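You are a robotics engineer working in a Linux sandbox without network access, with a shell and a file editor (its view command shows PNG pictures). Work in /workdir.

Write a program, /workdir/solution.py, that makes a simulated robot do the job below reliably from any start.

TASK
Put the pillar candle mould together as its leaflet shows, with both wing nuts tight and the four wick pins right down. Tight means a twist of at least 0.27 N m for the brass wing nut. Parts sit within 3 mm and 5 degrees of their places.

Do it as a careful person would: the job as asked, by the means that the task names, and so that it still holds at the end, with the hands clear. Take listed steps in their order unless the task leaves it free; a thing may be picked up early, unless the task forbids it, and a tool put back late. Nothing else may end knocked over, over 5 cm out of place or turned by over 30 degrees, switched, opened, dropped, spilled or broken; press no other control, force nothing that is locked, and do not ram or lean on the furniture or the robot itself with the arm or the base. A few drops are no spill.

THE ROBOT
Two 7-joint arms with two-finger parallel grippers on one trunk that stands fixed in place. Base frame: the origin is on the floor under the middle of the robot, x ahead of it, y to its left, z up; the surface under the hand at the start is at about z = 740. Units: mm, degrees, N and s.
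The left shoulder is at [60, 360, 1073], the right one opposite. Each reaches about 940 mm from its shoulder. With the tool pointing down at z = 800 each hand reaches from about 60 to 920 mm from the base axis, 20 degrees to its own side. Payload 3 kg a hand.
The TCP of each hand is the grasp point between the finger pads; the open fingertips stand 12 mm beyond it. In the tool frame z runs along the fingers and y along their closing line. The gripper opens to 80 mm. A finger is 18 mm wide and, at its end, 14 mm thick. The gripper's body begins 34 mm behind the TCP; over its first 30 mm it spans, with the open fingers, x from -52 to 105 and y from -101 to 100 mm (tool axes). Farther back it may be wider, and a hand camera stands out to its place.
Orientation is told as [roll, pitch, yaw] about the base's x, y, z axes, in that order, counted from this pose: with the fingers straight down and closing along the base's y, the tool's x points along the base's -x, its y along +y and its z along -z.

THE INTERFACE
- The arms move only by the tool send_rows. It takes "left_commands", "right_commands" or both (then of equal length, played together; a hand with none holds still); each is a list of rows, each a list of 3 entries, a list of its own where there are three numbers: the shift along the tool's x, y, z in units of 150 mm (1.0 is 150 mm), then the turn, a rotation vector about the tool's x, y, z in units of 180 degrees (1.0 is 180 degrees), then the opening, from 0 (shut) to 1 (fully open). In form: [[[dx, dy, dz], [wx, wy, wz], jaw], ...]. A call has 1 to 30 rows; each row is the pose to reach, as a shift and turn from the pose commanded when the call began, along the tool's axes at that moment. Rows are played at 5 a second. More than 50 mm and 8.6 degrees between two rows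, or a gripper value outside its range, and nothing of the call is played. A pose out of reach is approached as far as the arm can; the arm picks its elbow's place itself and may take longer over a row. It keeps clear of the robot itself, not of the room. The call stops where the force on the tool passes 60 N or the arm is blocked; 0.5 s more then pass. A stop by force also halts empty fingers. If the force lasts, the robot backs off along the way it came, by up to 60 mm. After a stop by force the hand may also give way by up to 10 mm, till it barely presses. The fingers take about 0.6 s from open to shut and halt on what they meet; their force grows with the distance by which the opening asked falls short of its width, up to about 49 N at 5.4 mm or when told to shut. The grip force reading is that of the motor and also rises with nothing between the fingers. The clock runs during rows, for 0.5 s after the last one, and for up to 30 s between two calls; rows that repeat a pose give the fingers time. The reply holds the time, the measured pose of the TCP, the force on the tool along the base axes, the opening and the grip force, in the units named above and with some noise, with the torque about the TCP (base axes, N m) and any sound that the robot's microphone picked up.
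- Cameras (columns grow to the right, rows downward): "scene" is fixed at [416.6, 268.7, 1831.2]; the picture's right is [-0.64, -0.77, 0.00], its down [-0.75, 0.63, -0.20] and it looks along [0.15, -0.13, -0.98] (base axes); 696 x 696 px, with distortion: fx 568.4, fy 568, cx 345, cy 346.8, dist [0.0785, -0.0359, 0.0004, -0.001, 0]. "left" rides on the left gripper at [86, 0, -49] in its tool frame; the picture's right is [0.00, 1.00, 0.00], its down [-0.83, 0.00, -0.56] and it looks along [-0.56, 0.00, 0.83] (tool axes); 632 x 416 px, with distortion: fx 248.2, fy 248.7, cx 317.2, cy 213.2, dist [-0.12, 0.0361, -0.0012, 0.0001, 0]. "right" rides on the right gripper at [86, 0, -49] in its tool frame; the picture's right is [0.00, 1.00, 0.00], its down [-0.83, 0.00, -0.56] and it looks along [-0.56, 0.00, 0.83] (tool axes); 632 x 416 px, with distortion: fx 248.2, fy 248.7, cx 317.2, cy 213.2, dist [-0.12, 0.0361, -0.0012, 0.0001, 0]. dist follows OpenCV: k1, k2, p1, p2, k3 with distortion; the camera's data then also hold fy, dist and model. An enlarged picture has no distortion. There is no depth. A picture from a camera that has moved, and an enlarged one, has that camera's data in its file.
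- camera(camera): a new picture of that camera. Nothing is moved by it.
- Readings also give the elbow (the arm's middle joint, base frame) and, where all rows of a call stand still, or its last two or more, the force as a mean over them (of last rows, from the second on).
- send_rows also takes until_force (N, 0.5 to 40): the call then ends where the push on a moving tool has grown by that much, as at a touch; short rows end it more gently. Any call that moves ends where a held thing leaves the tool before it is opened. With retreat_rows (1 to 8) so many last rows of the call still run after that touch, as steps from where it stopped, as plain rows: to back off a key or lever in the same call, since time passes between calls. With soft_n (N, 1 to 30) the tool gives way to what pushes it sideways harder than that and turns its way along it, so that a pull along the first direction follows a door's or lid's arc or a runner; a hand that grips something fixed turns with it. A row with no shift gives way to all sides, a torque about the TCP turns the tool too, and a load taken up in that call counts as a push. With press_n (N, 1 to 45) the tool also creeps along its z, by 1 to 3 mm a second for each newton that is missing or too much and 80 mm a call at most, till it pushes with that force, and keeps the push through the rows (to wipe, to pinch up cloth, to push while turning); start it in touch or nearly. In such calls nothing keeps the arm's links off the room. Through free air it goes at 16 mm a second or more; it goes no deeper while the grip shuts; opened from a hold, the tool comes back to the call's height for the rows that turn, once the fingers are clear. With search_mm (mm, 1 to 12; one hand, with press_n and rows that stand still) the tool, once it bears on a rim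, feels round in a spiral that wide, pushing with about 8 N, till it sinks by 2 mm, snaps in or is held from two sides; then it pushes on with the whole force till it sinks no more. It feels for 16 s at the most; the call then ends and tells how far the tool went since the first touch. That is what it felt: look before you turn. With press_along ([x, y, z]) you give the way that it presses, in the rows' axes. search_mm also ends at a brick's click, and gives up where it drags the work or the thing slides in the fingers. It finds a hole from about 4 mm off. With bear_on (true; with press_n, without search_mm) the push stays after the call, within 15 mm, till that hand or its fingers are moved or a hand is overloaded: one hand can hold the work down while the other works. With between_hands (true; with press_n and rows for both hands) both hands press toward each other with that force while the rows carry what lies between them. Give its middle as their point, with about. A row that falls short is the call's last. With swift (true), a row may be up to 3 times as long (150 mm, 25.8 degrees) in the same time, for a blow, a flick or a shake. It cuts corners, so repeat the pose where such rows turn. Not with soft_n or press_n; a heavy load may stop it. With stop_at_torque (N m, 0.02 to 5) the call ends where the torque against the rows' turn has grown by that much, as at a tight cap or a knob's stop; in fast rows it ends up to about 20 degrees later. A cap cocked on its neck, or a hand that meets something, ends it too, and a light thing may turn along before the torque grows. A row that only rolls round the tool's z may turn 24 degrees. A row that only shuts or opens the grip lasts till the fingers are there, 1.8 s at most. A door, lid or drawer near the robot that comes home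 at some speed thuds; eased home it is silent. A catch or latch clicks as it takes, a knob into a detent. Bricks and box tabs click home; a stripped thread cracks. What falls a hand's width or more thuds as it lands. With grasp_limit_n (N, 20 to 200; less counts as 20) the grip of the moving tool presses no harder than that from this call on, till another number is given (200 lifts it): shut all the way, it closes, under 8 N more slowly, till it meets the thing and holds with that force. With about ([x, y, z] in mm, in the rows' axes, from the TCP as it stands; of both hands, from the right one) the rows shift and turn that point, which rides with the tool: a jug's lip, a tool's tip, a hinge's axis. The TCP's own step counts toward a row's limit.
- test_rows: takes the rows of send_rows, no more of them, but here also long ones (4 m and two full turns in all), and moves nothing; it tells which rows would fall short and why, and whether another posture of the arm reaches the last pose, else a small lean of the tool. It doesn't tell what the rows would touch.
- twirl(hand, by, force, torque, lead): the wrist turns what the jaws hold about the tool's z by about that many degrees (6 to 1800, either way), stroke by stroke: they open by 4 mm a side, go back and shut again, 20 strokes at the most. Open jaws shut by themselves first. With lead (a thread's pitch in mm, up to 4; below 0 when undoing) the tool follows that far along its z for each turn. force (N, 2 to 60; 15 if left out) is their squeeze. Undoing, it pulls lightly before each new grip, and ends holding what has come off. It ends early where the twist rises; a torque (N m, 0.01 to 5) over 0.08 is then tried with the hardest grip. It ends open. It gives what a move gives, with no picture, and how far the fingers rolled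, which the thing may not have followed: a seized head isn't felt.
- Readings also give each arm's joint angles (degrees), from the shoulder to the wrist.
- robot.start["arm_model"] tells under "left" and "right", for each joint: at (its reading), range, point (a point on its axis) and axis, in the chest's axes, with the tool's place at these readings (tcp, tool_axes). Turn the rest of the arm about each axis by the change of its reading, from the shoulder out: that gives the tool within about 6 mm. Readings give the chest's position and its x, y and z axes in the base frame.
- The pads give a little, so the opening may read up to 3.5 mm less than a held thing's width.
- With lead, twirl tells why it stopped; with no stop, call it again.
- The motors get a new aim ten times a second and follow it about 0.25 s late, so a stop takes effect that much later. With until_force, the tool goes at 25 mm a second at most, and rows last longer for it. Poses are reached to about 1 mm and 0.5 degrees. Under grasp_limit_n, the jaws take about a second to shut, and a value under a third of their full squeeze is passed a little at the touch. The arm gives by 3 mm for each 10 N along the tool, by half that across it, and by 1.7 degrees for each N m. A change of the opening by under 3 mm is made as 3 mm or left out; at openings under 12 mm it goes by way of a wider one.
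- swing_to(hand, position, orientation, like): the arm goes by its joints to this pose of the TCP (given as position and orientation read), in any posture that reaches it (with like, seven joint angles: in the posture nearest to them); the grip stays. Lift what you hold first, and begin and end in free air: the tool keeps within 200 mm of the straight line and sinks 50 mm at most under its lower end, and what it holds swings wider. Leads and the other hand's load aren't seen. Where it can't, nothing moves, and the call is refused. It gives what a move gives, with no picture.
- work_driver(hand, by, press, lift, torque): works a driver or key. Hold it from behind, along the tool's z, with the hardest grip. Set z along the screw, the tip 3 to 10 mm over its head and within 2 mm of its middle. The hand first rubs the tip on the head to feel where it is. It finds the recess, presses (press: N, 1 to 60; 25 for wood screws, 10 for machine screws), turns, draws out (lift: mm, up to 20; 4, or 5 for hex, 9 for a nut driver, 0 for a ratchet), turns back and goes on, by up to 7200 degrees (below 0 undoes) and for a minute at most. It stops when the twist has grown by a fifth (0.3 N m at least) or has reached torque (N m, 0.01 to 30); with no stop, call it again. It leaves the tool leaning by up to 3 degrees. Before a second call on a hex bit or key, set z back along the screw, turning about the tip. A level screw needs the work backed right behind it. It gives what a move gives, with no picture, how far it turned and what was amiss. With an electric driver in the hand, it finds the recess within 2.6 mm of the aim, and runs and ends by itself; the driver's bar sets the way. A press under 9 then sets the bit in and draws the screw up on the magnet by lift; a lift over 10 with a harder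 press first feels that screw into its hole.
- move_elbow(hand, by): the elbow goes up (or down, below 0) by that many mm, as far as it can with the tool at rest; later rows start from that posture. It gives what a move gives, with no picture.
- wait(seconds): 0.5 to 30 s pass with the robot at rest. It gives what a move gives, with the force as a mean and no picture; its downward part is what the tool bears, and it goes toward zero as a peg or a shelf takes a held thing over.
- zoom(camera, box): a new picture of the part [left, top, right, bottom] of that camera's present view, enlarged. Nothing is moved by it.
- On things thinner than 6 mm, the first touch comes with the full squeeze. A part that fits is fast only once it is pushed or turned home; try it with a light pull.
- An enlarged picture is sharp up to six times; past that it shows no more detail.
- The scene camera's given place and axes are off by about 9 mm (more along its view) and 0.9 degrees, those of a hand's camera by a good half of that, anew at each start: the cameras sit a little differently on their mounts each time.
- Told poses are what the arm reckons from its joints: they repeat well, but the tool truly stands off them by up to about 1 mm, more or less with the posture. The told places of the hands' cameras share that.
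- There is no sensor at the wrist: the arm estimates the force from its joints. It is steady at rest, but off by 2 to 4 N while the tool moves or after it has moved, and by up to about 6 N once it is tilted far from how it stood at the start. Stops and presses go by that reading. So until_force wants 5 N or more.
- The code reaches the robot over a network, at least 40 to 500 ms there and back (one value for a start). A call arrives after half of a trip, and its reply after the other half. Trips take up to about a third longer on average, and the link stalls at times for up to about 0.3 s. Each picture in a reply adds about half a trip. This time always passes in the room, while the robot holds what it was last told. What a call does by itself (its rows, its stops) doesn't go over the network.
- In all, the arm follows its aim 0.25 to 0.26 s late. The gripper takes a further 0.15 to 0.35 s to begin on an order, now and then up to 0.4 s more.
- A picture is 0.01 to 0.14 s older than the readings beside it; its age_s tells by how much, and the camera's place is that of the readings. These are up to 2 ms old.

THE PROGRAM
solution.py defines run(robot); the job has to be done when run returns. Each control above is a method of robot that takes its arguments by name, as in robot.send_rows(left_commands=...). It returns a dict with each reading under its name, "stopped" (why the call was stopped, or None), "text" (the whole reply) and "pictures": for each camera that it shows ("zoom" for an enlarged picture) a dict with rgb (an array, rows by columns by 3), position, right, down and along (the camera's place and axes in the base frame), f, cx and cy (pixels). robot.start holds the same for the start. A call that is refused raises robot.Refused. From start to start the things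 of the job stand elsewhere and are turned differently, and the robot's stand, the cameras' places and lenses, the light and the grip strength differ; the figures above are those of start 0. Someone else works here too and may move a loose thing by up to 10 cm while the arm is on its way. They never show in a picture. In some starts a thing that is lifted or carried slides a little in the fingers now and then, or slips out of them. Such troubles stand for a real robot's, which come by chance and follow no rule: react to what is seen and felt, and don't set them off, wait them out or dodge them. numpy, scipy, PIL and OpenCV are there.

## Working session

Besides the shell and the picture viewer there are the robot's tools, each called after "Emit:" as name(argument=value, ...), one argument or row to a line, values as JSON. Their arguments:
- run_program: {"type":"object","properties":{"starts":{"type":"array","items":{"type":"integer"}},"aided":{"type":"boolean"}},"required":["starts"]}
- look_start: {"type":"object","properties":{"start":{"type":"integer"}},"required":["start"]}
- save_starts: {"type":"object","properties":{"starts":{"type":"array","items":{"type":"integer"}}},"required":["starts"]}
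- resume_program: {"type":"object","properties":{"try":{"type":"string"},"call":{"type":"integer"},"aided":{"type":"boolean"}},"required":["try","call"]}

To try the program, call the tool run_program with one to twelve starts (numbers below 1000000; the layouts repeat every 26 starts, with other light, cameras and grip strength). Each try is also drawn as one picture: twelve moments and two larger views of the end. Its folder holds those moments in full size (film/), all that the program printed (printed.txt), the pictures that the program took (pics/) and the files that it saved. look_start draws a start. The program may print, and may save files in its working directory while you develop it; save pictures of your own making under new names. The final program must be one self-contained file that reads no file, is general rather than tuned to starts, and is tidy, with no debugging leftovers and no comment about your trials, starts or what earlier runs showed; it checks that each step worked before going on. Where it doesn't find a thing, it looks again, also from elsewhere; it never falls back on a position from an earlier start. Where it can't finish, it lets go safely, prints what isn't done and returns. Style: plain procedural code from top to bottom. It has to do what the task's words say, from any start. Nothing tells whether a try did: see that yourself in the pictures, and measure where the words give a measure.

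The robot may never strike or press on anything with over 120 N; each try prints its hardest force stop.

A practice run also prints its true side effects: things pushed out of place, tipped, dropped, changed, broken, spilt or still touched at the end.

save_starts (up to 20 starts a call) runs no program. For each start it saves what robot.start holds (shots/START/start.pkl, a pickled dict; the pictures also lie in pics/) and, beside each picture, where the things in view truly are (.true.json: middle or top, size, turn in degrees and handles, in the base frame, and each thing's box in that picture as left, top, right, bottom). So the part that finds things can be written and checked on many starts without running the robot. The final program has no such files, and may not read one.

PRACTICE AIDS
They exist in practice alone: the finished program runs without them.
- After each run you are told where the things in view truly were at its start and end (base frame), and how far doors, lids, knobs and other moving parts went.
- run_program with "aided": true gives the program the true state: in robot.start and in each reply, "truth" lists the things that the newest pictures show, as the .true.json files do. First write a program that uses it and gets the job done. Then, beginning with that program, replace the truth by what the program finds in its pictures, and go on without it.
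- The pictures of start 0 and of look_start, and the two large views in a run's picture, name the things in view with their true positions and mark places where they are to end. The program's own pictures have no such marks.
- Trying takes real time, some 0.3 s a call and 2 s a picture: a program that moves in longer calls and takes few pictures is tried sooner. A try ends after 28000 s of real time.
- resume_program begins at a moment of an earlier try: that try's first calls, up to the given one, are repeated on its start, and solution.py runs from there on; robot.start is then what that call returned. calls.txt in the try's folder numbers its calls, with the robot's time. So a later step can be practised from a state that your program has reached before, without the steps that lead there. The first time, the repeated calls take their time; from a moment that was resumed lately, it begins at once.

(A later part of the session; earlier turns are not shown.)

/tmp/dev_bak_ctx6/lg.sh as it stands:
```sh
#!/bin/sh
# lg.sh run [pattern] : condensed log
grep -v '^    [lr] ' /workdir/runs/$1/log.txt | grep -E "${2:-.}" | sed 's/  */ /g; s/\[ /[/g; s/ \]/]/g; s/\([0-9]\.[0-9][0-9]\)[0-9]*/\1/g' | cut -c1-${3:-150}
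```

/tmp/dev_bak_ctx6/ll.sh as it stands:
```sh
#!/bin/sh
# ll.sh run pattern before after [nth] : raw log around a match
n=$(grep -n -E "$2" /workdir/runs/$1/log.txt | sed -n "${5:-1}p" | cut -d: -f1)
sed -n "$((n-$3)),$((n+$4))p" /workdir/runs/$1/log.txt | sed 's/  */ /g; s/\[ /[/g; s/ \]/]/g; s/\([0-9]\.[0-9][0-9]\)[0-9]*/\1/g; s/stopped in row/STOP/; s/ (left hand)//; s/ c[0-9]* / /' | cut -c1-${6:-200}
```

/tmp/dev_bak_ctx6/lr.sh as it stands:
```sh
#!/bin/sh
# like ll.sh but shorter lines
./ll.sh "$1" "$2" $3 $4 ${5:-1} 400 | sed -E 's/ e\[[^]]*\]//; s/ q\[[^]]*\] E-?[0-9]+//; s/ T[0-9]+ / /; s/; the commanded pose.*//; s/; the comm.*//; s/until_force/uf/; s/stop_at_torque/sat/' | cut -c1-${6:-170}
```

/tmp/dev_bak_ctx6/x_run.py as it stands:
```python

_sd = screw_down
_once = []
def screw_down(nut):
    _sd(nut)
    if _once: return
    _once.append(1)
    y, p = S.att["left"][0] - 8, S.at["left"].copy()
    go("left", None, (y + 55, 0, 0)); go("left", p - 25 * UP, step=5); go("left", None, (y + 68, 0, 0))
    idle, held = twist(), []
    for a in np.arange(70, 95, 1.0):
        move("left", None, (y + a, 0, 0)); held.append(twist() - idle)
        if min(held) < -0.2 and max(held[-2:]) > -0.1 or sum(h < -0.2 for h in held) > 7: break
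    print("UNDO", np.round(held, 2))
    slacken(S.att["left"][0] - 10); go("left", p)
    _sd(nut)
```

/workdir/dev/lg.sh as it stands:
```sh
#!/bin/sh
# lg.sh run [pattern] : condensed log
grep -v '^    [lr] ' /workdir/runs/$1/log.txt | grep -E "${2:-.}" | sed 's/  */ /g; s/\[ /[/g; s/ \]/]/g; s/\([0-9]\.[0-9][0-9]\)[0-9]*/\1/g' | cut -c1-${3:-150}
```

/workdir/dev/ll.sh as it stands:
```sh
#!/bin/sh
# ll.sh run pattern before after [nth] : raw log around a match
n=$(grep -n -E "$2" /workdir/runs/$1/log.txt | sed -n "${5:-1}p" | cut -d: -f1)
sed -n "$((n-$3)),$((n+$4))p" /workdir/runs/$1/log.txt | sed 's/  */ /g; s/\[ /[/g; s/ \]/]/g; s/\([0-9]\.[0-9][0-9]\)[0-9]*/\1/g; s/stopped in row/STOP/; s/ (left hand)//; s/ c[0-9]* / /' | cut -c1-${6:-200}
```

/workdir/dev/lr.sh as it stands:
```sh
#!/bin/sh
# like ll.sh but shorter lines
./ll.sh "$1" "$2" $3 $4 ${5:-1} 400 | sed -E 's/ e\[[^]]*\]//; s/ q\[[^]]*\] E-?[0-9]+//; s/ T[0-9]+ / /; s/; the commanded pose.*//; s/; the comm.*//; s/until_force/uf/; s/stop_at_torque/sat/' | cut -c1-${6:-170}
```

```bash
cd /workdir/dev; cat x_hook.py x_run.py; ./lg.sh 048_start2 "STATE|NUT|TW|Setback|PULL|AFTER" 130 | sed -n 1,90p
```

```text
import pickle, time
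np.set_printoptions(suppress=True, linewidth=200, precision=2)
_n = [0]
def dump(view, name=None):
    d = dict(vars(view)); d.pop('soft'); d.pop('tone', None)
    pickle.dump(d, open((name or 'v%03d' % view.n) + '.pkl', 'wb'))
_look = look
def look(*a, **k):
    v = _look(*a, **k); v.n = _n[0]; _n[0] += 1; dump(v); return v
def info(hand='left'):
    return f"p{reading(hand,'position')} a{tool_attitude(hand)} F{reading(hand,'contact_force')} Tz{reading(hand,'torque')[2]} o{reading(hand,'opening')} g{reading(hand,'gripper_force')} q{reading(hand,'joint angles').astype(int)} E{((reading(hand, "elbow") - SHOULDER[hand]) @ turn("z", bearing(hand, S.at[hand]))[:, 1]):.0f} t{S.reply['clock']} T{time.time()-_t0:.0f} c{time.process_time():.0f}"
_t0 = time.time()
def save_state(name):
    d = {k: v for k, v in vars(S).items() if k not in ('robot', 'reply') and (k != 'first_tones' or name in ('end', 'plug'))}
    pickle.dump(d, open(name + '.state', 'wb')); LOG(f"STATE {name} t{S.reply['clock']}")
_fit = fit
_names = {id(v): k for k, v in SHAPES.items()}
def fit(views, shape, guess, spread, reach=0.0, blockers=(), axes=np.eye(3)):
    pose, q, m = _fit(views, shape, guess, spread, reach, blockers, axes)
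    if S.parts and not _quiet:
        d = (pose[0] - guess[0]) @ axes; r = Rotation.from_matrix(pose[1] @ guess[1].T).as_rotvec(degrees=True) @ axes
        LOG(f"  fit {_names.get(id(shape))} v{views[0].n} q{q:.2f} n{sum(len(x[1]) for x in m)} d{d} r{r}")
        for v in views:
            pickle.dump((_names.get(id(shape)), guess, spread, reach, list(blockers), axes, pose, q, shape), open(f'f{v.n:03d}_{_names.get(id(shape))}_{len(_log)}.pkl', 'wb'))
    return pose, q, m
_log = []
_vs = visible_shape
def visible_shape(part):
    s = _vs(part); _names[id(s)] = part.kind; return s
def LOG(*a):
    s = " ".join(map(str, a))
    _log.append(s); open('log.txt', 'a').write(s + '\n')
_send = send
LIMIT = [3600, 9]
def send(hand, rows, **o):
    if time.time() - _t0 > LIMIT[0] or sum(l.startswith('Setback') for l in _log) > LIMIT[1]: raise SystemError('dev cutoff')
    r = _send(hand, rows, **o)
    LOG(f"    {hand[0]} {len(rows)}r e{reading(hand,'position')-S.at[hand]} {info(hand)} {o or ''} {(r or '')[:75]} {extra()}")
    return r
def extra():
    return {k: v for k, v in S.reply.items() if not k.startswith(('left_', 'right_', 'chest')) and k not in ('stopped', 'text', 'clock', 'pictures')} or ''.join(re.findall(r'.{0,40}(?:sound|hear|thud|click|crack|micro).{0,60}', S.reply['text']))
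import re
_pause = pause
def pause(seconds=0.5):
    _pause(seconds)
    if extra(): LOG('    l pause', extra())
def wrap_log(name):
    f = globals()[name]
    def g(*a, **k):
        LOG(f"{name} " + ' '.join(f"{x.kind}@{x.pose[0]}" if hasattr(x, 'kind') else str(x)[:40] for x in a)); t = time.time()
        r = f(*a, **k)
        return r
    globals()[name] = g
print = LOG
def load_state(robot, f):
    begin(robot) if 'pictures' in robot.start and 'left' in robot.start['pictures'] and 'right' in robot.start['pictures'] else None
    for k, v in pickle.load(open('/workdir/runs/' + f + '.state', 'rb')).items(): setattr(S, k, v)
    S.robot, S.reply = robot, robot.start
    if 'left_position' not in S.reply: pause()
    for h in SIDE:
        resync(h)
        if not load_of(h): S.jaw[h] = float(reading(h, 'opening'))
    if not hasattr(S, 'dice'):
        S.setbacks, S.dice = 0, np.random.default_rng(0)
        for p in S.parts:
            p.done, p.sure, p.depth_error = p.placed, True, 0
            x = carry(inverse(S.stand), p.pose[0])
            p.seat = min(PLACES[p.kind], key=lambda s: abs(s - x[0])) if p.placed or p.pose[0][2] > S.table + 90 else None
_quiet = []
_rec = recognise
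def recognise(part, views, place):
    kind, blockers = part.kind, rods(S.stand)
    _quiet.append(1); q, pose = _rec(part, views, place); _quiet.pop()
    for v in views:
        pickle.dump((kind, pose, None, 0, list(blockers), None, pose, q, SHAPES[kind]), open(f'f{v.n:03d}_{kind}_{len(_log)}.pkl', 'wb'))
    LOG(f"  recognise {kind} v{[v.n for v in views]} at {place}")
    return q, pose
for _f in 'pick draw_in set_down insert screw_down press_down look_at_mould examine search audit clear_hand calibrate_right'.split(): wrap_log(_f)
_fp = fit_part
def fit_part(kind, seat):
    if seat == PLACES[kind][0]: save_state(kind)
    LOG(f"=== {kind} {seat} t{S.reply['clock']} T{time.time()-_t0:.0f}")
    _fp(kind, seat)
_run = run
def run(robot):
    try:
        _run(robot)
    except SystemError as e:
        LOG("Stopped:", e)
    finally:
        save_state('end')


_tn = tighten_nuts
def tighten_nuts():
    save_state('snug')
    if _drops: S.tight = True
    else: _tn()
for _f in 'unwind audit_loose_parts'.split(): wrap_log(_f)
LIMIT[:] = 4200, 9
def start_no(robot):
    for s in range(16):
        if length(vec(*pickle.load(open(f'/workdir/shots/{s}/start.pkl', 'rb'))['left_position']) - robot.start['left_position']) < 1: return s
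_drops, _due = {}, {}
_pk = pick
def pick(part, grip):
    _due.clear(); r = _pk(part, grip)
    if r and _drops.get(part.kind, 0) > 0 and lean(part.pose) < 10 and _rng.uniform() < 0.6:
        _drops[part.kind] -= 1; _due.update(part=part, t=S.reply['clock'] + _rng.uniform(0.8, 4.5))
    return r
_send2 = send
def send(hand, rows, **o):
    if _due and _due['part'].held is not None and _due['part'].hand == hand:
        k = max(int((_due['t'] - S.reply['clock']) * 5), 0)
        if k < len(rows):
            LOG('DROP', _due['part'].kind, k, len(rows)); rows = rows[:k] + [[*r[:2], (WIDTH[_due['part'].kind] + 10) / 80] for r in rows[k:] + rows[-1:] * 2]; _due.clear()
    return _send2(hand, rows, **o)
def aftercheck():
    for hand in SIDE:
        nut = occupant('nut', -RODS[-1] * SIDE[hand]); place = home('nut', nut.seat); was = heading(nut.pose[1][:, 0])
        nut.hand, S.jaw[hand] = hand, NUT_OPENING; end = bearing(hand, place) - (150 if hand == "left" else 75)
        travel(hand, place + 60 * UP, (end, 0, 0))
        LOG('AFTER seen', seen_in_place(nut, None, 8.5), nut.pose[0] - place, was, heading(nut.pose[1][:, 0]))
        touch = end + 40 + (heading(nut.pose[1][:, 0]) - WING_PLAY - end - 40) % 180
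        go(hand, None, (touch + 20, 0, 0), swing=23); go(hand, place + 24 * UP, step=5, until_force=10); go(hand, None, (touch + 7, 0, 0))
        out, t0 = [], reading(hand, 'torque')[2]
        for i in range(14):
            move(hand, None, (S.att[hand][0] - 1.5, 0, 0), rest=0); t = reading(hand, 'torque')[2] - t0
            out.append(f"{tool_attitude(hand)[0] - touch:.0f}:{t:.2f}")
            if t > 0.35: break
        move(hand, None, (touch + 10, 0, 0)); move(hand, None, (touch + 10, 0, 0)); go(hand, place + 60 * UP); go(hand, None, (end, 0, 0))
        LOG('AFTER', ' '.join(out), seen_in_place(nut, None, 8.5), heading(nut.pose[1][:, 0])); park(hand)
_full = run
def run(robot):
    global _rng
    s = start_no(robot); _rng = np.random.default_rng(s + SEED)
    if s in DROPS: _drops.update(plug=1, tube=2, nut=1, guide=1, pin=2, plate=int(s % 3 == 0)); LIMIT[1] = 22
    _full(robot)
    if AFTER and not _drops and S.tight:
        try: aftercheck()
        except (SystemError, Trouble) as e: LOG("AFTER stopped:", e)
SEED, AFTER = 100, True
DROPS = (1, 3, 5, 6, 10, 12, 13, 14)
STATE plug t126.6
STATE tube t307.8
STATE plate t476.3
STATE nut t501.5
PULL [0. 0. 0.] [-0.5 1.1 2.9]
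NUT [-0.41 0.05 8.47] -84.48 8.47
NUT [-0.64 -0.2 7.61] -110.41 7.69
NUT [-0.38 -0.16 6.99] -110.46 7.04
NUT [-0.34 -0.09 6.44] -109.09 6.43
NUT [-0.5 -0.14 5.82] -109.30 5.79
NUT [-0.52 -0.19 5.32] -109.51 5.21
NUT [-0.69 -0.24 4.72] -109.40 4.64
NUT [-0.57 -0.15 3.99] -109.21 4.03
NUT [-0.66 -0.24 3.34] -110.94 3.41
NUT [-0.83 -0.05 2.89] -109.34 2.81
NUT [-0.85 -0.1 2.11] -112.21 2.15
NUT [-0.69 0.08 1.62] -109.23 1.57
PULL [0. 0. 0.] [-1.2 1.6 -3.2]
NUT [-0.71 -0.11 7.8] 72.53 7.80
NUT [-0.59 -0.43 6.9] 37.25 6.99
NUT [-0.49 -0.41 6.22] -130.44 6.35
NUT [-0.57 -0.46 5.69] -130.05 5.72
NUT [-0.54 -0.4 5.19] -130.86 5.07
NUT [-0.56 -0.36 4.45] -130.55 4.45
NUT [-0.48 -0.4 3.7] -130.41 3.82
NUT [-0.55 -0.28 3.33] -131.27 3.23
NUT [-0.92 -0.26 2.76] -130.22 2.62
NUT [-0.89 -0.5 1.95] -130.60 2.00
NUT [-0.72 -0.23 1.53] -125.84 1.47
STATE snug t807.0
NUT [-0.62 -0.12 0.37] -125.75 0.36
TW [0.02] -41.0 26.2
NUT [-0.97 -0. 0.56] 7.04 0.38
TW [-0.07] 9.1 26.1
TW [0.3] -40.7 26.1
NUT [-1.47 -0.14 -0.21] 8.31 -0.23
TW [0.22] 61.6 26.4
TW [-0.06] 59.4 26.1
TW [0.04] 55.0 26.1
TW [-0.01] 51.6 26.1
TW [-0.03] 46.0 26.2
TW [0.12] 36.7 27.2
TW [0.3] 17.4 28.0
TW [0.38] 16.3 28.0
TW [0.39] 15.2 28.0
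TW [0.36] 13.7 28.0
TW [0.22] 12.3 28.0
TW [0.] -41.4 26.1
Setback: the nut is not seen on its rod
STATE snug t992.9
NUT [0.3 0.98 -0.47] -79.46 -0.46
TW [0.67] 50.6 25.1
TWIST 0.67 [0.72 0.71] 50.70
NUT [1.6 -0.04 1.14] -120.21 1.14
TW [-0.07] -145.2 25.9
TW [0.02] -153.5 26.2
TW [0.37] -156.2 26.1
NUT [0.22 0.71 0.96] -106.75 0.75
TW [0.37] 14.1 25.9
TW [0.48] 13.2 26.4
TW [0.46] 12.0 26.6
TW [0.6] 10.7 26.6
TWIST 0.52 [0.48 0.8] 9.59
Setback: the nut is not seen on its rod
STATE snug t1203.0
NUT [0.4 0.69 -0.18] -89.12 -0.17
TW [-0.09] 38.1 26.4
TW [0.14] 35.9 26.6
TW [-0.17] 33.3 25.4
TW [-0.1] 20.4 25.8
TW [0.08] 18.5 25.8
TW [0.46] 17.7 25.8
TW [0.89] 17.0 25.8
TWIST 0.87 [0.91 0.96] 16.9
Setback: the nut is not seen on its rod
STATE snug t1371.7
NUT [0.28 0.78 0.14] 66.72 0.14
TW [0.49] 17.1 26.2
TW [0.74] 16.3 26.6
TWIST 0.63 [0.69 1.06] 18.90
NUT [-0.1 -0.94 0.52] -147.95 0.52
TW [0.24] -20.9 26.6
TW [0.45] -156.0 26.1
TW [1.02] -156.5 26.1
TWIST 1.05 [1.04 1.05] -156.6
Setback: the nut is not seen on its rod
STATE snug t1552.8
Setback: the arm stopped on its way: fell short
STATE snug t1612.5
Setback: the arm stopped on its way: fell short
```

```bash
cd /workdir/dev; ./lr.sh 048_start2 "STATE snug" 0 105 1 150 | grep -v "^ fit" | sed 's/ g[0-9.]* / /' | tail -75
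```

```text
 r 1r p[643.5 52.6 850.8] a[-41. -0.1 -0.2] F[-1. -0.6 -0.9] Tz-0.02 o26.2 t843.7 {"right joints allow a turn about the tool's z of": [60.0, -310
TW [0.02] -41.0 26.2
 l 2r p[636.8 261.4 877.9] a[-88.1 0. -0.1] F[1.7 -1.2 -1.] Tz-0.16 o29.8 t844.8 {"left joints allow a turn about the tool's z of": [170.0, -220.
 r 2r p[643.9 52.4 850.9] a[-33.3 0.1 0.3] F[-0.2 -0.1 -1.3] Tz0.02 o26.1 t846.0 {"right joints allow a turn about the tool's z of": [70.0, -300.
 r 2r p[644.2 52.5 874.3] a[-33.4 0.1 0.3] F[0.3 -1.6 -0.3] Tz-0.09 o26.1 t847.1 {"right joints allow a turn about the tool's z of": [70.0, -300.
NUT [-0.97 -0. 0.56] 7.04 0.38
 r 10r p[644.3 51.8 874.5] a[163.5 0.1 0.1] F[-0.4 -1.7 0.] Tz0.14 o26.1 t850.2 {"right joints allow a turn about the tool's z of": [260.0, -110.
 r 6r p[643.8 52.8 850.6] a[163.3 0.1 0.1] F[0.3 -5.1 -1.7] Tz-0.01 o26.1 t852.1 {'uf': 10} {"right joints allow a turn about the tool's z of": [
 l 16r p[636.9 261.6 845.9] a[-88.1 0. 0.] F[0.8 0.6 0.2] Tz-0.1 o29.8 t855.7 {'uf': 10} STOP 14: the force on the tool changed by as much as {"l
 l 4r p[637.1 261.5 845.8] a[-88.1 0. 0.] F[-2.2 2.9 14.7] Tz-0.06 o29.8 t857.2 {"left joints allow a turn about the tool's z of": [170.0, -230.0
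 r 20r p[643.3 52.5 850.2] a[64.1 -0.1 0.] F[1.9 -0.4 -1.8] Tz0.07 o26.2 t862.0 {'sat': 0.42} {"right joints allow a turn about the tool's z of":
 r 20r p[643.3 52.9 850.8] a[10.6 -0.1 0.1] F[0.4 -4.5 -0.8] Tz-0.05 o26.1 t865.5 {'sat': 0.42} STOP 13 (right hand): the torque grew by the amou
 r 1r p[643.3 52.7 850.1] a[9.1 -0. 0.1] F[-0.5 -2.9 -0.7] Tz0.0 o26.1 t866.5 {"right joints allow a turn about the tool's z of": [110.0, -260.0]
TW [-0.07] 9.1 26.1
 r 10r p[643.3 52.6 849.9] a[-39.9 0.2 0.1] F[0. -1.1 -1.8] Tz0.14 o26.1 t869.2 {'sat': 0.42} {"right joints allow a turn about the tool's z of":
 r 1r p[643.3 52.6 849.9] a[-40.7 0.2 0.1] F[1.9 -1.1 -2.7] Tz0.37 o26.1 t870.1 {"right joints allow a turn about the tool's z of": [60.0, -310.0
TW [0.3] -40.7 26.1
 l 2r p[637.3 261.9 885.1] a[-88.1 0. -0.1] F[0.5 0.2 -0.1] Tz-0.06 o29.8 t871.3 {"left joints allow a turn about the tool's z of": [170.0, -230.
 r 2r p[643.5 52.9 849.9] a[-33. -0.2 0.2] F[0.2 -2.2 -0.1] Tz-0.06 o26.1 t872.4 {"right joints allow a turn about the tool's z of": [70.0, -300.
 r 2r p[644. 52.6 874.4] a[-33.1 -0.2 0.2] F[-0.5 -1.9 -1.9] Tz-0.1 o26.1 t873.5 {"right joints allow a turn about the tool's z of": [70.0, -300.
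NUT [-1.47 -0.14 -0.21] 8.31 -0.23
 r 10r p[644.5 52.2 873.1] a[164.3 0.1 0.] F[1.2 -3.8 -0.1] Tz-0.03 o26.1 t876.6 {"right joints allow a turn about the tool's z of": [270.0, -110
 r 6r p[643.9 53. 850.] a[164.1 0.1 0.1] F[0.3 -1.6 -2.4] Tz0.07 o26.1 t878.5 {'uf': 10} {"right joints allow a turn about the tool's z of": [270
 l 18r p[638.1 261.2 846.4] a[-88.1 0. 0.] F[0.3 -0.7 1.5] Tz-0.14 o29.8 t882.4 {'uf': 10} STOP 16: the force on the tool changed by as much as {
 l 4r p[638.2 261.2 846.] a[-88.1 0. -0.1] F[-0.5 -3.1 14.1] Tz-0.11 o29.8 t884.0 {"left joints allow a turn about the tool's z of": [170.0, -230
 r 20r p[643.4 52. 850.2] a[64.7 0.2 0.1] F[-2.6 -5.1 0.8] Tz0.14 o26.4 t889.1 {'sat': 0.42} {"right joints allow a turn about the tool's z of": 
 r 20r p[642.5 52.2 850.4] a[62.6 0.2 0.] F[-3.1 -4.2 2.5] Tz0.01 o26.4 t890.2 {'sat': 0.42} STOP 2 (right hand): the torque grew by the amount a
 r 1r p[642.8 52.1 850.5] a[61.6 0.2 0.] F[1.3 -2.1 -0.1] Tz0.23 o26.4 t891.1 {"right joints allow a turn about the tool's z of": [160.0, -210.0]
TW [0.22] 61.6 26.4
 r 20r p[642.1 52.5 850.6] a[60.6 0.2 0.] F[0.8 -3.2 0.2] Tz-0.07 o26.1 t892.1 {'sat': 0.42} STOP 2 (right hand): the torque grew by the amount a
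 r 1r p[642.1 52.3 850.4] a[59.4 0.2 0.] F[0.6 -3.3 0.6] Tz-0.05 o26.1 t893.1 {"right joints allow a turn about the tool's z of": [160.0, -210.0]
TW [-0.06] 59.4 26.1
 r 20r p[641.5 52.1 850.1] a[56.2 0.2 0.] F[1.3 -2.3 -0.4] Tz-0.02 o26.1 t894.2 {'sat': 0.42} STOP 3 (right hand): the torque grew by the amount 
 r 1r p[641.3 52.2 849.9] a[55. 0.3 0.] F[1.7 -3.5 0.2] Tz0.05 o26.1 t895.1 {"right joints allow a turn about the tool's z of": [160.0, -220.0]}
TW [0.04] 55.0 26.1
 r 19r p[641. 52.1 849.8] a[52.8 0.4 0.] F[-0.3 -1.7 -1.3] Tz-0.01 o26.1 t896.2 {'sat': 0.42} STOP 2 (right hand): the torque grew by the amount 
 r 1r p[640.8 52. 849.9] a[51.6 -0.1 0.2] F[-1.5 -1.8 -1.8] Tz0.0 o26.1 t897.1 {"right joints allow a turn about the tool's z of": [150.0, -220.0
TW [-0.01] 51.6 26.1
 r 19r p[640.5 51.8 849.6] a[47.4 -0.1 0.1] F[0.1 -1.7 0.2] Tz0.04 o26.1 t898.3 {'sat': 0.42} STOP 3 (right hand): the torque grew by the amount 
 r 1r p[640.6 51.7 849.2] a[46. -0. 0.1] F[-0.6 -1.6 0.4] Tz-0.02 o26.2 t899.2 {"right joints allow a turn about the tool's z of": [150.0, -220.0
TW [-0.03] 46.0 26.2
 r 18r p[639.2 50.4 849.5] a[37.9 0.2 0.] F[-2.2 -3.5 -0.7] Tz0.01 o27.0 t900.6 {'sat': 0.42} STOP 3 (right hand): the torque grew by the amount 
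 r 1r p[639.1 50.4 849.4] a[36.7 0.3 0.] F[-4.4 -4.2 -1.] Tz0.13 o27.2 t901.5 {"right joints allow a turn about the tool's z of": [140.0, -230.0]
TW [0.12] 36.7 27.2
 r 16r p[637.8 50.6 849.4] a[18.6 0. -0.2] F[-1.5 -4.1 2.5] Tz0.31 o28.2 t904.1 {'sat': 0.42} STOP 5 (right hand): the torque grew by the amount
 r 1r p[637.6 50.6 849.5] a[17.4 -0. 0.1] F[-2.2 -5.7 2.6] Tz0.31 o28.0 t905.0 {"right joints allow a turn about the tool's z of": [120.0, -250.0
TW [0.3] 17.4 28.0
 r 1r p[637.4 50.7 849.5] a[16.3 0.2 0.1] F[-1.6 -5.8 0.4] Tz0.39 o28.0 t905.9 {"right joints allow a turn about the tool's z of": [120.0, -260.0
TW [0.38] 16.3 28.0
 r 1r p[637. 50.9 849.4] a[15.2 -0.1 0.] F[-3.1 -4.3 0.4] Tz0.4 o28.0 t906.8 {"right joints allow a turn about the tool's z of": [120.0, -260.0]}
TW [0.39] 15.2 28.0
 r 1r p[636.6 51. 849.4] a[13.7 0.2 -0.1] F[-4.7 -6. 3.5] Tz0.37 o28.0 t907.8 {"right joints allow a turn about the tool's z of": [120.0, -260.0]
TW [0.36] 13.7 28.0
 r 1r p[636.1 51.1 849.5] a[12.3 -0.1 0.] F[-4.2 -4.9 0.4] Tz0.23 o28.0 t908.8 {"right joints allow a turn about the tool's z of": [110.0, -260.0
TW [0.22] 12.3 28.0
 r 11r p[637.3 51.6 849.6] a[-40.2 -0.1 0.1] F[-0.8 -3.3 -0.4] Tz0.07 o26.2 t911.7 {'sat': 0.42} {"right joints allow a turn about the tool's z o
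 r 1r p[637.2 51.4 849.5] a[-41.4 -0.1 0.1] F[-0.6 -3.4 -0.2] Tz0.01 o26.1 t912.6 {"right joints allow a turn about the tool's z of": [60.0, -310
TW [0.] -41.4 26.1
 l 3r p[638. 261.3 892.7] a[-88.1 0. -0.1] F[-0.5 0.2 0.6] Tz-0.11 o29.8 t913.9 {"left joints allow a turn about the tool's z of": [170.0, -200.0
 r 2r p[637.3 51.7 849.4] a[-33.5 -0.2 -0.3] F[-0.4 0.4 -0.1] Tz0.11 o26.2 t915.0 {"right joints allow a turn about the tool's z of": [70.0, -300
 r 2r p[645. 52.9 872.8] a[-33.6 -0.2 -0.3] F[-0.4 -2.9 -0.3] Tz0.0 o26.2 t916.2 {"right joints allow a turn about the tool's z of": [70.0, -300.
Setback: the nut is not seen on its rod
clear_hand left
 l 3r p[638. 261.3 892.6] a[-88.1 0. -0.1] F[-0.1 1.3 0.3] Tz-0.12 o37.8 t919.9 {"left joints allow a turn about the tool's z of": [170.0, -200.0
 l 2r p[638.2 261.4 900.1] a[-88.1 0. -0.1] F[1.3 0.4 -0.7] Tz0.0 o37.8 t921.0 {"left joints allow a turn about the tool's z of": [170.0, -200.0]
clear_hand right
 r 3r p[644.9 52.9 872.4] a[-33.6 -0.2 -0.2] F[-0.4 -2.8 -0.7] Tz0.01 o34.2 t924.0 {"right joints allow a turn about the tool's z of": [70.0, -30
 r 3r p[644.2 52.7 900.7] a[-33.6 -0.2 -0.2] F[0.7 -1.9 0.7] Tz-0.08 o34.2 t925.3 {"right joints allow a turn about the tool's z of": [60.0, -300
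audit 
look_at_mould 
 r 3r p[644.6 52.6 930.9] a[-33.6 -0.2 -0.3] F[-0.8 -2.2 -1.] Tz-0.04 o34.2 t926.6 {"right joints allow a turn about the tool's z of": [60.0, -30
 r 16r p[381.4 -520.4 1100.3] a[0. 0.2 -0.2] F[-2.1 -3.2 0.1] Tz-0.1 o34.2 t930.7 {"right joints allow a turn about the tool's z of": [200.0, -24
 l 2r p[638.4 261.6 920.] a[-88.1 -0. -0.1] F[1.3 -0.3 0.3] Tz0.02 o79.5 t932.3 {"left joints allow a turn about the tool's z of": [170.0, -200.0
 l 13r p[639.5 180.5 919.9] a[2. 0. 0.] F[0.7 0. -0.4] Tz-0.06 o79.5 t935.6 {"left joints allow a turn about the tool's z of": [260.0, -100.0]}
 l 21r p[640.1 180.3 920.7] a[-154.9 -0.1 -0.1] F[0.9 0.6 0.6] Tz-0.17 o79.5 t940.9 {"left joints allow a turn about the tool's z of": [100.0, -2
```

```bash
cd /workdir/dev; ./lg.sh 048_start11 "STATE|NUT|TW|Setback|AFTER" 130 | sed -n '/STATE snug/,$p' | head -50;  ./lg.sh 048_start4 "STATE|NUT|TW|Setback|AFTER" 230 | sed -n '/STATE snug/,$p' | head -50; ./lg.sh 048_start15 "STATE|NUT|TW|AFTER" 130 | sed -n '/STATE snug/,$p' | head -50
```

```text
STATE snug t746.9
NUT [-0.86 -0.76 3.] -18.30 2.99
TW [0.05] -42.5 26.0
NUT [-0.66 -0.87 2.32] 4.83 2.38
TW [-0.13] 52.0 26.3
TW [0.02] -42.6 25.8
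NUT [-0.78 -0.86 1.86] 1.30 1.79
TW [0.06] 111.0 26.0
TW [0.13] 93.8 26.0
TW [0.05] 79.7 25.8
TW [0.2] 67.2 26.3
TW [0.65] 57.0 25.2
TWIST 0.48 [0.6 0.58] 55.9
NUT [0.71 -0.16 1.42] -109.44 1.42
TW [-0.03] -155.1 25.8
NUT [0.75 -0.17 0.68] -108.76 0.74
TW [-0.08] -76.5 26.0
TW [0.07] -155.3 25.8
Setback: the nut is not seen on its rod
STATE snug t999.3
NUT [-0.48 -0.95 1.39] 101.99 1.39
TW [0.67] 49.5 26.9
TWIST 0.78 [0.88 0.97] 48.09
NUT [1.04 0.05 0.56] 150.84 0.56
TW [0.04] -80.1 27.2
TW [0.03] -156.5 25.8
Setback: the nut is not seen on its rod
STATE snug t1126.5
NUT [-0.52 -1.07 1.08] 104.23 1.07
TW [-0.09] 52.0 25.8
TW [-0.2] 38.1 26.3
TW [0.03] 21.2 25.8
TW [0.11] -42.6 26.3
Setback: the nut is not seen on its rod
STATE snug t1254.4
NUT [-0. -0.73 1.5] -113.33 1.50
TW [-0.08] 15.1 26.6
TW [1.14] 16.1 22.7
TWIST 0.02 [0.21 0.17] 13.69
TW [1.23] 14.9 23.2
TWIST 0.00 [0.21 0.21] 14.90
TW [-0.01] 13.9 26.3
TW [1.57] 12.6 24.9
TWIST 1.57 [1.73 1.76] 10.29
Setback: the nut is not seen on its rod
STATE snug t1376.4
NUT [-0.36 -1.08 1.64] 60.73 1.63
TW [0.85] 11.9 26.0
TWIST 1.43 [1.58 1.64] 10.29
NUT [0.28 -0.49 0.72] -67.34 0.72
STATE snug t746.7
NUT [0.13 0.2 2.26] -112.65 2.25
TW [-0.03] -49.8 26.4
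NUT [-0.02 0.23 2.1] -5.22 2.05
TW [-0.2] -49.8 26.4
NUT [0.02 0.14 1.44] -5.45 1.44
TW [-0.08] -49.4 26.4
NUT [-0.02 0.04 0.83] -6.07 0.83
TW [-0.02] 59.6 26.4
TW [0.96] 54.3 27.0
TWIST 1.05 [1.03 1.02] 54.3
NUT [-0.75 0.17 1.33] -103.71 1.32
TW [0.19] -166.1 25.4
NUT [-0.89 0.4 0.96] -120.44 0.80
TW [1.57] -83.6 24.2
TWIST 1.54 [1.47 1.42] -86.7
NUT [0.03 0.09 0.35] 107.54 0.34
TW [1.16] 54.0 27.3
TWIST 1.12 [1. 0.98] 51.89
NUT [-0.88 0.15 0.48] -34.93 0.47
TW [1.14] -86.3 26.7
TWIST 1.19 [1.04 1.04] -86.29
STATE guide t1014.3
STATE pin t1161.4
STATE end t1352.5
AFTER seen True [-0.59 0.23 0.79] -35.21 -34.76
AFTER 6:-0.04 4:-0.06 3:-0.12 1:-0.04 -1:0.05 -1:0.53 True -34.87
AFTER seen True [0.75 -0.52 0.46] 105.62 106.18
AFTER 6:0.04 4:0.04 2:-0.03 1:0.05 -1:0.00 0:0.99 True 105.70
STATE snug t941.2
NUT [0.37 0.55 1.69] -132.25 1.69
TW [-0.28] -43.0 26.3
NUT [0.67 0.75 1.05] 5.13 1.29
TW [-0.01] -43.1 26.3
NUT [0.65 0.47 0.42] 2.82 0.58
TW [-0.02] 47.3 26.3
TW [0.08] -42.9 24.9
NUT [0.7 0.41 0.03] 5.02 -0.01
TW [0.31] 52.0 25.5
TW [0.53] 51.1 26.0
TW [0.84] 50.2 26.6
TWIST 1.3 [0.97 0.96] 48.19
NUT [-0.06 -0.41 1.46] -112.86 1.46
TW [-0.16] -159.7 26.3
NUT [-0.29 -0.37 0.73] -111.13 0.78
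TW [1.68] -77.2 23.8
TWIST 1.9 [1.73 1.82] -80.20
NUT [0.46 0.67 0.26] 107.35 0.26
TW [1.83] 52.6 23.8
TWIST 1.59 [1.48 1.52] 49.59
NUT [1.84 -0.58 0.38] -28.24 0.37
TW [0.6] -79.7 26.9
TWIST 0.61 [0.59 0.56] -80.5
STATE guide t1203.4
STATE end t1988.7
AFTER stopped: dev cutoff
```

```bash
cd /workdir/dev; for s in 2 11; do echo == $s; ./lg.sh 048_start$s "STATE|fit (stand|nut)|TWIST|Setback|screw_down" 130 | sed -n '/STATE snug/,$p' | head -48; done; cat fv.py fm.py
```

```text
== 2
STATE snug t807.0
screw_down nut@[643.2 52.22 834.78] right
 fit nut v94 q0.90 n64 d[-0.62 -0.12 -1.01] r[-0.01 -0.12 0.05]
 fit nut v95 q0.98 n61 d[-0.97 -0. 0.36] r[-0.03 -0.15 0.07]
 fit nut v96 q0.91 n58 d[-1.47 -0.14 -0.21] r[-0.04 -0.27 1.27]
 fit nut v97 q0.31 n20 d[1.12 0.76 -1.91] r[-0.03 0.08 -7.16]
 fit nut v97 q0.18 n14 d[0.15 -0.73 7.04] r[0.04 -0.04 -3.81]
 fit nut v97 q0.23 n21 d[2.08 2.4 4.45] r[-0.1 0.08 -3.39]
 fit nut v97 q0.30 n22 d[0.92 -0.13 6.54] r[-0.03 0.05 -5.77]
 fit nut v97 q0.23 n23 d[-0.08 0.58 -1.08] r[-0.08 0.03 -4.18]
 fit nut v97 q0.26 n19 d[1.71 2.5 4.68] r[-0.19 0.1 3.65]
 fit nut v97 q0.24 n19 d[0.45 -0.75 5.31] r[0.04 -0.02 -1.32]
 fit nut v97 q0.30 n18 d[0.11 0.62 -0.1] r[-0.07 0.03 -1.09]
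 fit nut v97 q0.11 n8 d[-0.02 0.71 -3.11] r[-0.01 0.01 12.24]
Setback: the nut is not seen on its rod
 fit stand v98 q0.27 n61 d[-3.12 1.66 -0.] r[-0. -0. 1.73]
 fit stand v105 q0.97 n154 d[1.04 1.51 -0.02] r[-0. 0. -0.12]
 fit stand v105 q0.98 n145 d[0.03 0.09 -0.03] r[-0. 0. 0.]
 fit nut v105 q0.58 n46 d[-0.01 0.19 0.71] r[-0.01 -0.06 -28.75]
 fit nut v105 q0.36 n29 d[-0.09 -0.21 0.42] r[-0. -0.02 -1.47]
 fit nut v105 q0.43 n36 d[0.08 -0. 0.56] r[0.03 -0. 24.55]
 fit nut v105 q0.45 n39 d[0.1 -0.01 0.66] r[0.03 0.02 7.14]
 fit nut v105 q0.43 n38 d[-0.04 -0.23 0.55] r[0.06 -0. -9.6]
 fit nut v105 q0.89 n66 d[0.18 0.02 0.77] r[0.06 0.09 25.31]
 fit nut v105 q0.85 n64 d[0.51 0.33 1.39] r[-0.01 0.1 2.21]
STATE snug t992.9
screw_down nut@[667.75 48.62 834.17] right
 fit nut v112 q0.92 n58 d[0.3 0.98 -1.24] r[-0.08 -0.19 0.49]
TWIST 0.67 [0.72 0.71] 50.70
screw_down nut@[713.07 300.94 834.79] left
 fit nut v113 q0.88 n54 d[1.6 -0.04 -0.24] r[-0.1 0.01 -1.27]
 fit nut v114 q0.89 n57 d[0.22 0.71 0.4] r[0.05 0.04 1.58]
TWIST 0.52 [0.48 0.8] 9.59
screw_down nut@[667.58 48.59 832.92] right
 fit nut v115 q0.25 n20 d[0.73 -0.68 6.37] r[0.06 0.01 -2.35]
 fit nut v115 q0.14 n11 d[0.43 -0.35 4.83] r[0.02 0.03 -14.82]
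 fit nut v115 q0.16 n9 d[0.88 1.42 -0.06] r[-0.04 0.01 34.05]
 fit nut v115 q0.10 n9 d[1.22 0.68 4.31] r[-0.01 0.01 -0.63]
 fit nut v115 q0.22 n18 d[1.38 1.36 2.92] r[-0.03 0.03 32.7]
 fit nut v115 q0.17 n14 d[0.06 0.16 -4.54] r[0.01 0.01 9.49]
 fit nut v115 q0.14 n12 d[-0.72 -1.03 -1.59] r[0.03 0. 0.08]
 fit nut v115 q0.32 n24 d[-0.49 -2.14 1.43] r[0.07 0. -7.08]
 fit nut v115 q0.26 n19 d[-0.34 -0.72 3.01] r[0. -0.04 10.32]
Setback: the nut is not seen on its rod
 fit stand v116 q0.26 n65 d[1.87 0.94 0.] r[0. 0. 0.35]
 fit stand v123 q0.99 n142 d[-0.3 -1.17 -0.02] r[-0. 0. 0.4]
 fit stand v123 q0.99 n142 d[-0. -0.01 -0.02] r[-0. 0. 0.]
 fit nut v123 q0.54 n41 d[0.09 -0.01 0.84] r[-0. -0.02 -0.42]
== 11
STATE snug t746.9
screw_down nut@[696.47 63.34 839.53] right
 fit nut v88 q0.93 n52 d[-0.86 -0.76 1.36] r[-0.14 0.01 -0.46]
 fit nut v89 q0.87 n57 d[-0.66 -0.87 -0.14] r[0.06 -0.07 -0.6]
 fit nut v90 q0.90 n57 d[-0.78 -0.86 0.1] r[0.04 -0.04 -4.09]
TWIST 0.48 [0.6 0.58] 55.9
screw_down nut@[683.12 319.03 839.32] left
 fit nut v91 q0.88 n53 d[0.71 -0.16 -0.] r[0.04 0.05 0.]
 fit nut v92 q0.91 n57 d[0.75 -0.17 -0.12] r[0.03 0.07 -1.67]
 fit nut v93 q0.25 n18 d[0.36 -1.23 0.44] r[0.06 0.05 13.97]
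 fit nut v93 q0.18 n16 d[0.6 -1.63 3.3] r[0.08 0.04 0.98]
 fit nut v93 q0.22 n17 d[-1.03 0.22 4.69] r[0.05 0. -4.05]
 fit nut v93 q0.19 n14 d[-1.06 -0.64 6.73] r[-0.04 -0.05 11.16]
 fit nut v93 q0.28 n23 d[0.03 0.72 -3.98] r[-0.1 -0.01 -5.74]
 fit nut v93 q0.20 n14 d[2.11 -2.08 1.07] r[0.15 0.13 3.94]
 fit nut v93 q0.30 n20 d[2.33 -2.13 -5.23] r[0.08 0.11 4.25]
 fit nut v93 q0.30 n22 d[1.91 -2.11 -5.79] r[0.09 0.03 1.57]
 fit nut v93 q0.30 n18 d[-0.1 1.65 -3.19] r[-0.1 -0.04 -1.06]
Setback: the nut is not seen on its rod
 fit stand v94 q0.30 n75 d[-9.24 -9.48 -0.] r[-0. -0. 3.56]
 fit stand v101 q0.99 n162 d[-1.93 -0.22 -0.03] r[0. -0. -0.11]
 fit stand v101 q0.96 n150 d[-0.25 0.01 -0.03] r[-0. 0. 0.01]
 fit nut v101 q0.44 n34 d[0.96 0.95 0.24] r[-0.02 0.08 -29.76]
 fit nut v101 q0.49 n40 d[0.88 0.66 0.57] r[-0.01 0.07 0.59]
 fit nut v101 q0.41 n34 d[0.9 0.48 0.62] r[-0. 0.02 7.96]
 fit nut v101 q0.49 n40 d[1.08 0.6 0.48] r[-0.07 0.02 -1.15]
 fit nut v101 q0.85 n59 d[0.61 0.7 0.62] r[-0.02 -0.08 23.33]
 fit nut v101 q0.78 n60 d[0.09 -0.42 0.2] r[0.01 -0.04 2.94]
STATE snug t999.3
screw_down nut@[658.22 48.47 838.1] right
 fit nut v108 q0.91 n51 d[-0.48 -0.95 1.19] r[0.04 -0.02 -0.32]
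TWIST 0.78 [0.88 0.97] 48.09
screw_down nut@[668.1 305.42 838.52] left
 fit nut v109 q0.97 n60 d[1.04 0.05 -0.06] r[0.1 0.07 0.02]
 fit nut v110 q0.32 n24 d[0.11 -0.04 1.9] r[-0.07 0.04 3.31]
 fit nut v110 q0.21 n21 d[1.87 -1.89 -3.68] r[0.13 -0.02 9.02]
 fit nut v110 q0.25 n24 d[1.15 -2.92 1.08] r[0.02 0.02 24.71]
 fit nut v110 q0.30 n24 d[0.58 -1.73 5.05] r[-0. 0.06 15.37]
 fit nut v110 q0.26 n21 d[1.05 -2.05 3.38] r[0.03 0.04 3.2]
 fit nut v110 q0.20 n18 d[-0.88 0.73 2.42] r[-0.07 -0.11 1.54]
 fit nut v110 q0.25 n19 d[2.22 -3.23 -1.06] r[0.22 0.06 8.03]
 fit nut v110 q0.24 n15 d[2.29 -2.81 -1.57] r[0.11 0.04 2.32]
 fit nut v110 q0.24 n15 d[2.69 -2.75 -3.63] r[0.08 0.08 -5.49]
Setback: the nut is not seen on its rod
 fit stand v111 q0.47 n123 d[-3.84 -10.67 -0.] r[0. 0. -0.62]
 fit stand v111 q0.97 n180 d[-6.58 -0.23 -0.02] r[0. -0. 4.15]
 fit nut v111 q0.40 n35 d[0.94 0.84 0.11] r[-0.06 0.08 -14.87]
 fit nut v111 q0.44 n38 d[0.65 0.44 0.52] r[-0.02 0.04 -3.26]
# fv.py run scale cols fitfile-prefixes... : overlays of logged fits
exec(open('/workdir/dev/off.py').read())
import sys
d=sorted(glob.glob(f'/workdir/runs/{sys.argv[1]}*/'),key=len)[0]; ims=[]
for a in sys.argv[4:]:
    v=loadv(d+f'v{int(a):03d}.pkl'); im=v.rgb.copy(); im[v.hidden]=im[v.hidden]*0.75
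    for f in sorted(glob.glob(d+f'f{int(a):03d}_*')):
        name,guess,spread,reach,bl,axes,pose,q,*sh=pickle.load(open(f,'rb'))
        shape=sh[0] if sh else SHAPES[name or 'plug']
        overlay(v,shape,pose,bl,im,(255,0,255) if q>0.6 else (255,255,0))
    if len(sys.argv[2].split('c'))>1: im=im[88:328,166:466]
    ims.append(im)
show(ims,int(sys.argv[3]),float(sys.argv[2].rstrip('c')))
# fm.py scale cols run:view ... : overlays from several runs
exec(open('/workdir/dev/off.py').read())
import sys
ims=[]
for a in sys.argv[3:]:
    if ':' in a: r,a=a.split(':'); d=f'/workdir/runs/{r}/'
    v=loadv(d+f'v{int(a):03d}.pkl'); im=v.rgb.copy()
    for f in sorted(glob.glob(d+f'f{int(a):03d}_*')):
        name,guess,spread,reach,bl,axes,pose,q,*sh=pickle.load(open(f,'rb'))
        overlay(v,sh[0],pose,bl,im,(255,0,255) if q>0.6 else (255,255,0))
    cv2.putText(im,f'{r[-2:]}:{a}',(5,25),0,0.8,(255,255,255),2); ims.append(im)
show(ims,int(sys.argv[2]),float(sys.argv[1]))
```

```bash
cd /workdir/dev; python3 fm.py 0.6 3 048_start2:95 96 97 048_start11:91 92 93; n=$(grep -n "fit nut v92" ../runs/048_start11/log.txt | cut -d: -f1); ./lr.sh 048_start11 "fit nut v92" 0 16 1 150 | sed 's/ g[0-9.]* / /; s/{"left.*//; s/{"right.*//'
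```

```text
 fit nut v92 q0.91 n57 d[0.75 -0.17 -0.12] r[0.03 0.07 -1.67]
NUT [0.75 -0.17 0.68] -108.76 0.74
 l 10r p[682.7 318.8 879.4] a[47.5 0.1 0.2] F[0.3 -1.1 0.6] Tz0.04 o25.5 t901.9 
 l 6r p[683.1 319.1 856.1] a[47.4 0.1 0.2] F[0.7 0.8 2.2] Tz0.17 o25.5 t903.9 {'uf': 10} 
 r 16r p[693.9 110.1 849.4] a[92.9 0.1 0.] F[-0.1 1.1 2.2] Tz0.11 o30.5 t907.6 {'uf': 10} STOP 15 (right hand): the force on the tool changed by 
 r 3r p[694. 110. 849.2] a[92.9 -0.2 0.] F[-2.1 1.1 11.2] Tz0.06 o30.8 t909.0 
 l 20r p[682.9 318.8 856.5] a[-50.8 -0. 0.1] F[0.8 -1.1 0.6] Tz0.06 o26.0 t913.7 {'sat': 0.42} 
 l 20r p[681.8 320.1 856.4] a[-74.4 0.1 0.1] F[-2.9 1. 1.7] Tz0.43 o26.6 t915.7 {'sat': 0.42} STOP 7: the torque grew by the amount asked
 l 1r p[683.1 319.8 856.5] a[-76.5 -0.3 -0.2] F[0.2 -0.6 1.] Tz0.05 o26.0 t917.2 
TW [-0.08] -76.5 26.0
 l 16r p[684.5 322.5 857.5] a[-154. 0.3 0.1] F[4.2 5.6 3.1] Tz0.21 o25.8 t921.9 {'sat': 0.42} 
 l 1r p[684.3 322.3 857.3] a[-155.3 -0.3 -0.2] F[2.7 5.8 3.6] Tz0.2 o25.8 t922.9 
TW [0.07] -155.3 25.8
 r 2r p[694.5 110.2 887.9] a[92.9 -0.1 0.] F[1.2 0.4 0.7] Tz0.26 o30.5 t924.0 
 l 2r p[682.5 320.5 856.2] a[-147.6 -0.2 -0.2] F[1.2 2.1 0.2] Tz0.1 o26.0 t925.1 
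 l 2r p[682.6 317. 878.2] a[-147.7 -0.2 -0.2] F[0.2 -0.5 0.4] Tz-0.11 o26.3 t926.2 
 fit nut v93 q0.25 n18 d[0.36 -1.23 0.44] r[0.06 0.05 13.97]
```

View /workdir/dev/m.png

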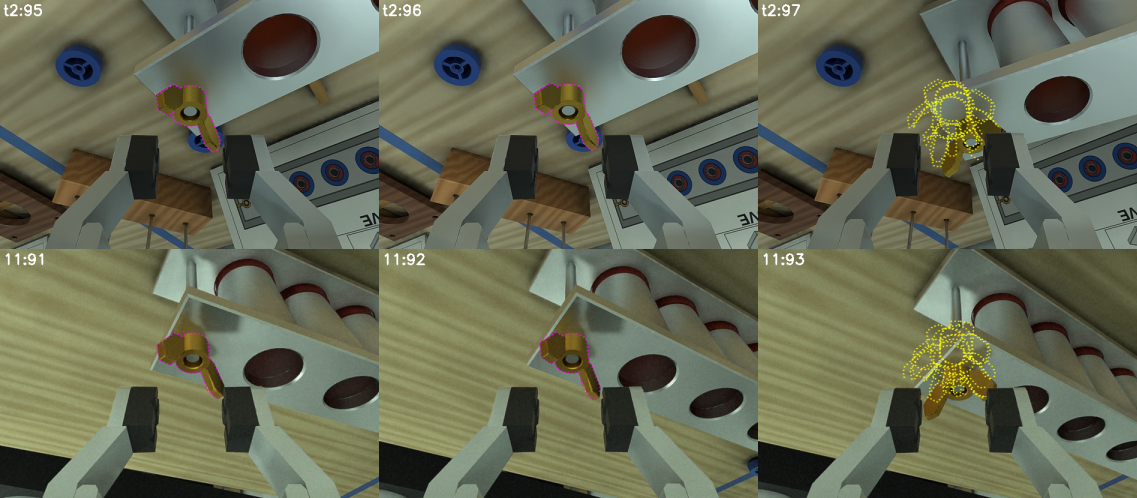

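```bash
cd /workdir/dev; for b in bak*; do echo $b $(grep -h "NUT_OPENING.*=" $b/p1_core.py 2>/dev/null | cut -c1-60); done
```

```text
bak7
bak8 NUT_OPENING, WING_PLAY = 26.0, 48.0 # fingers set squarely
```

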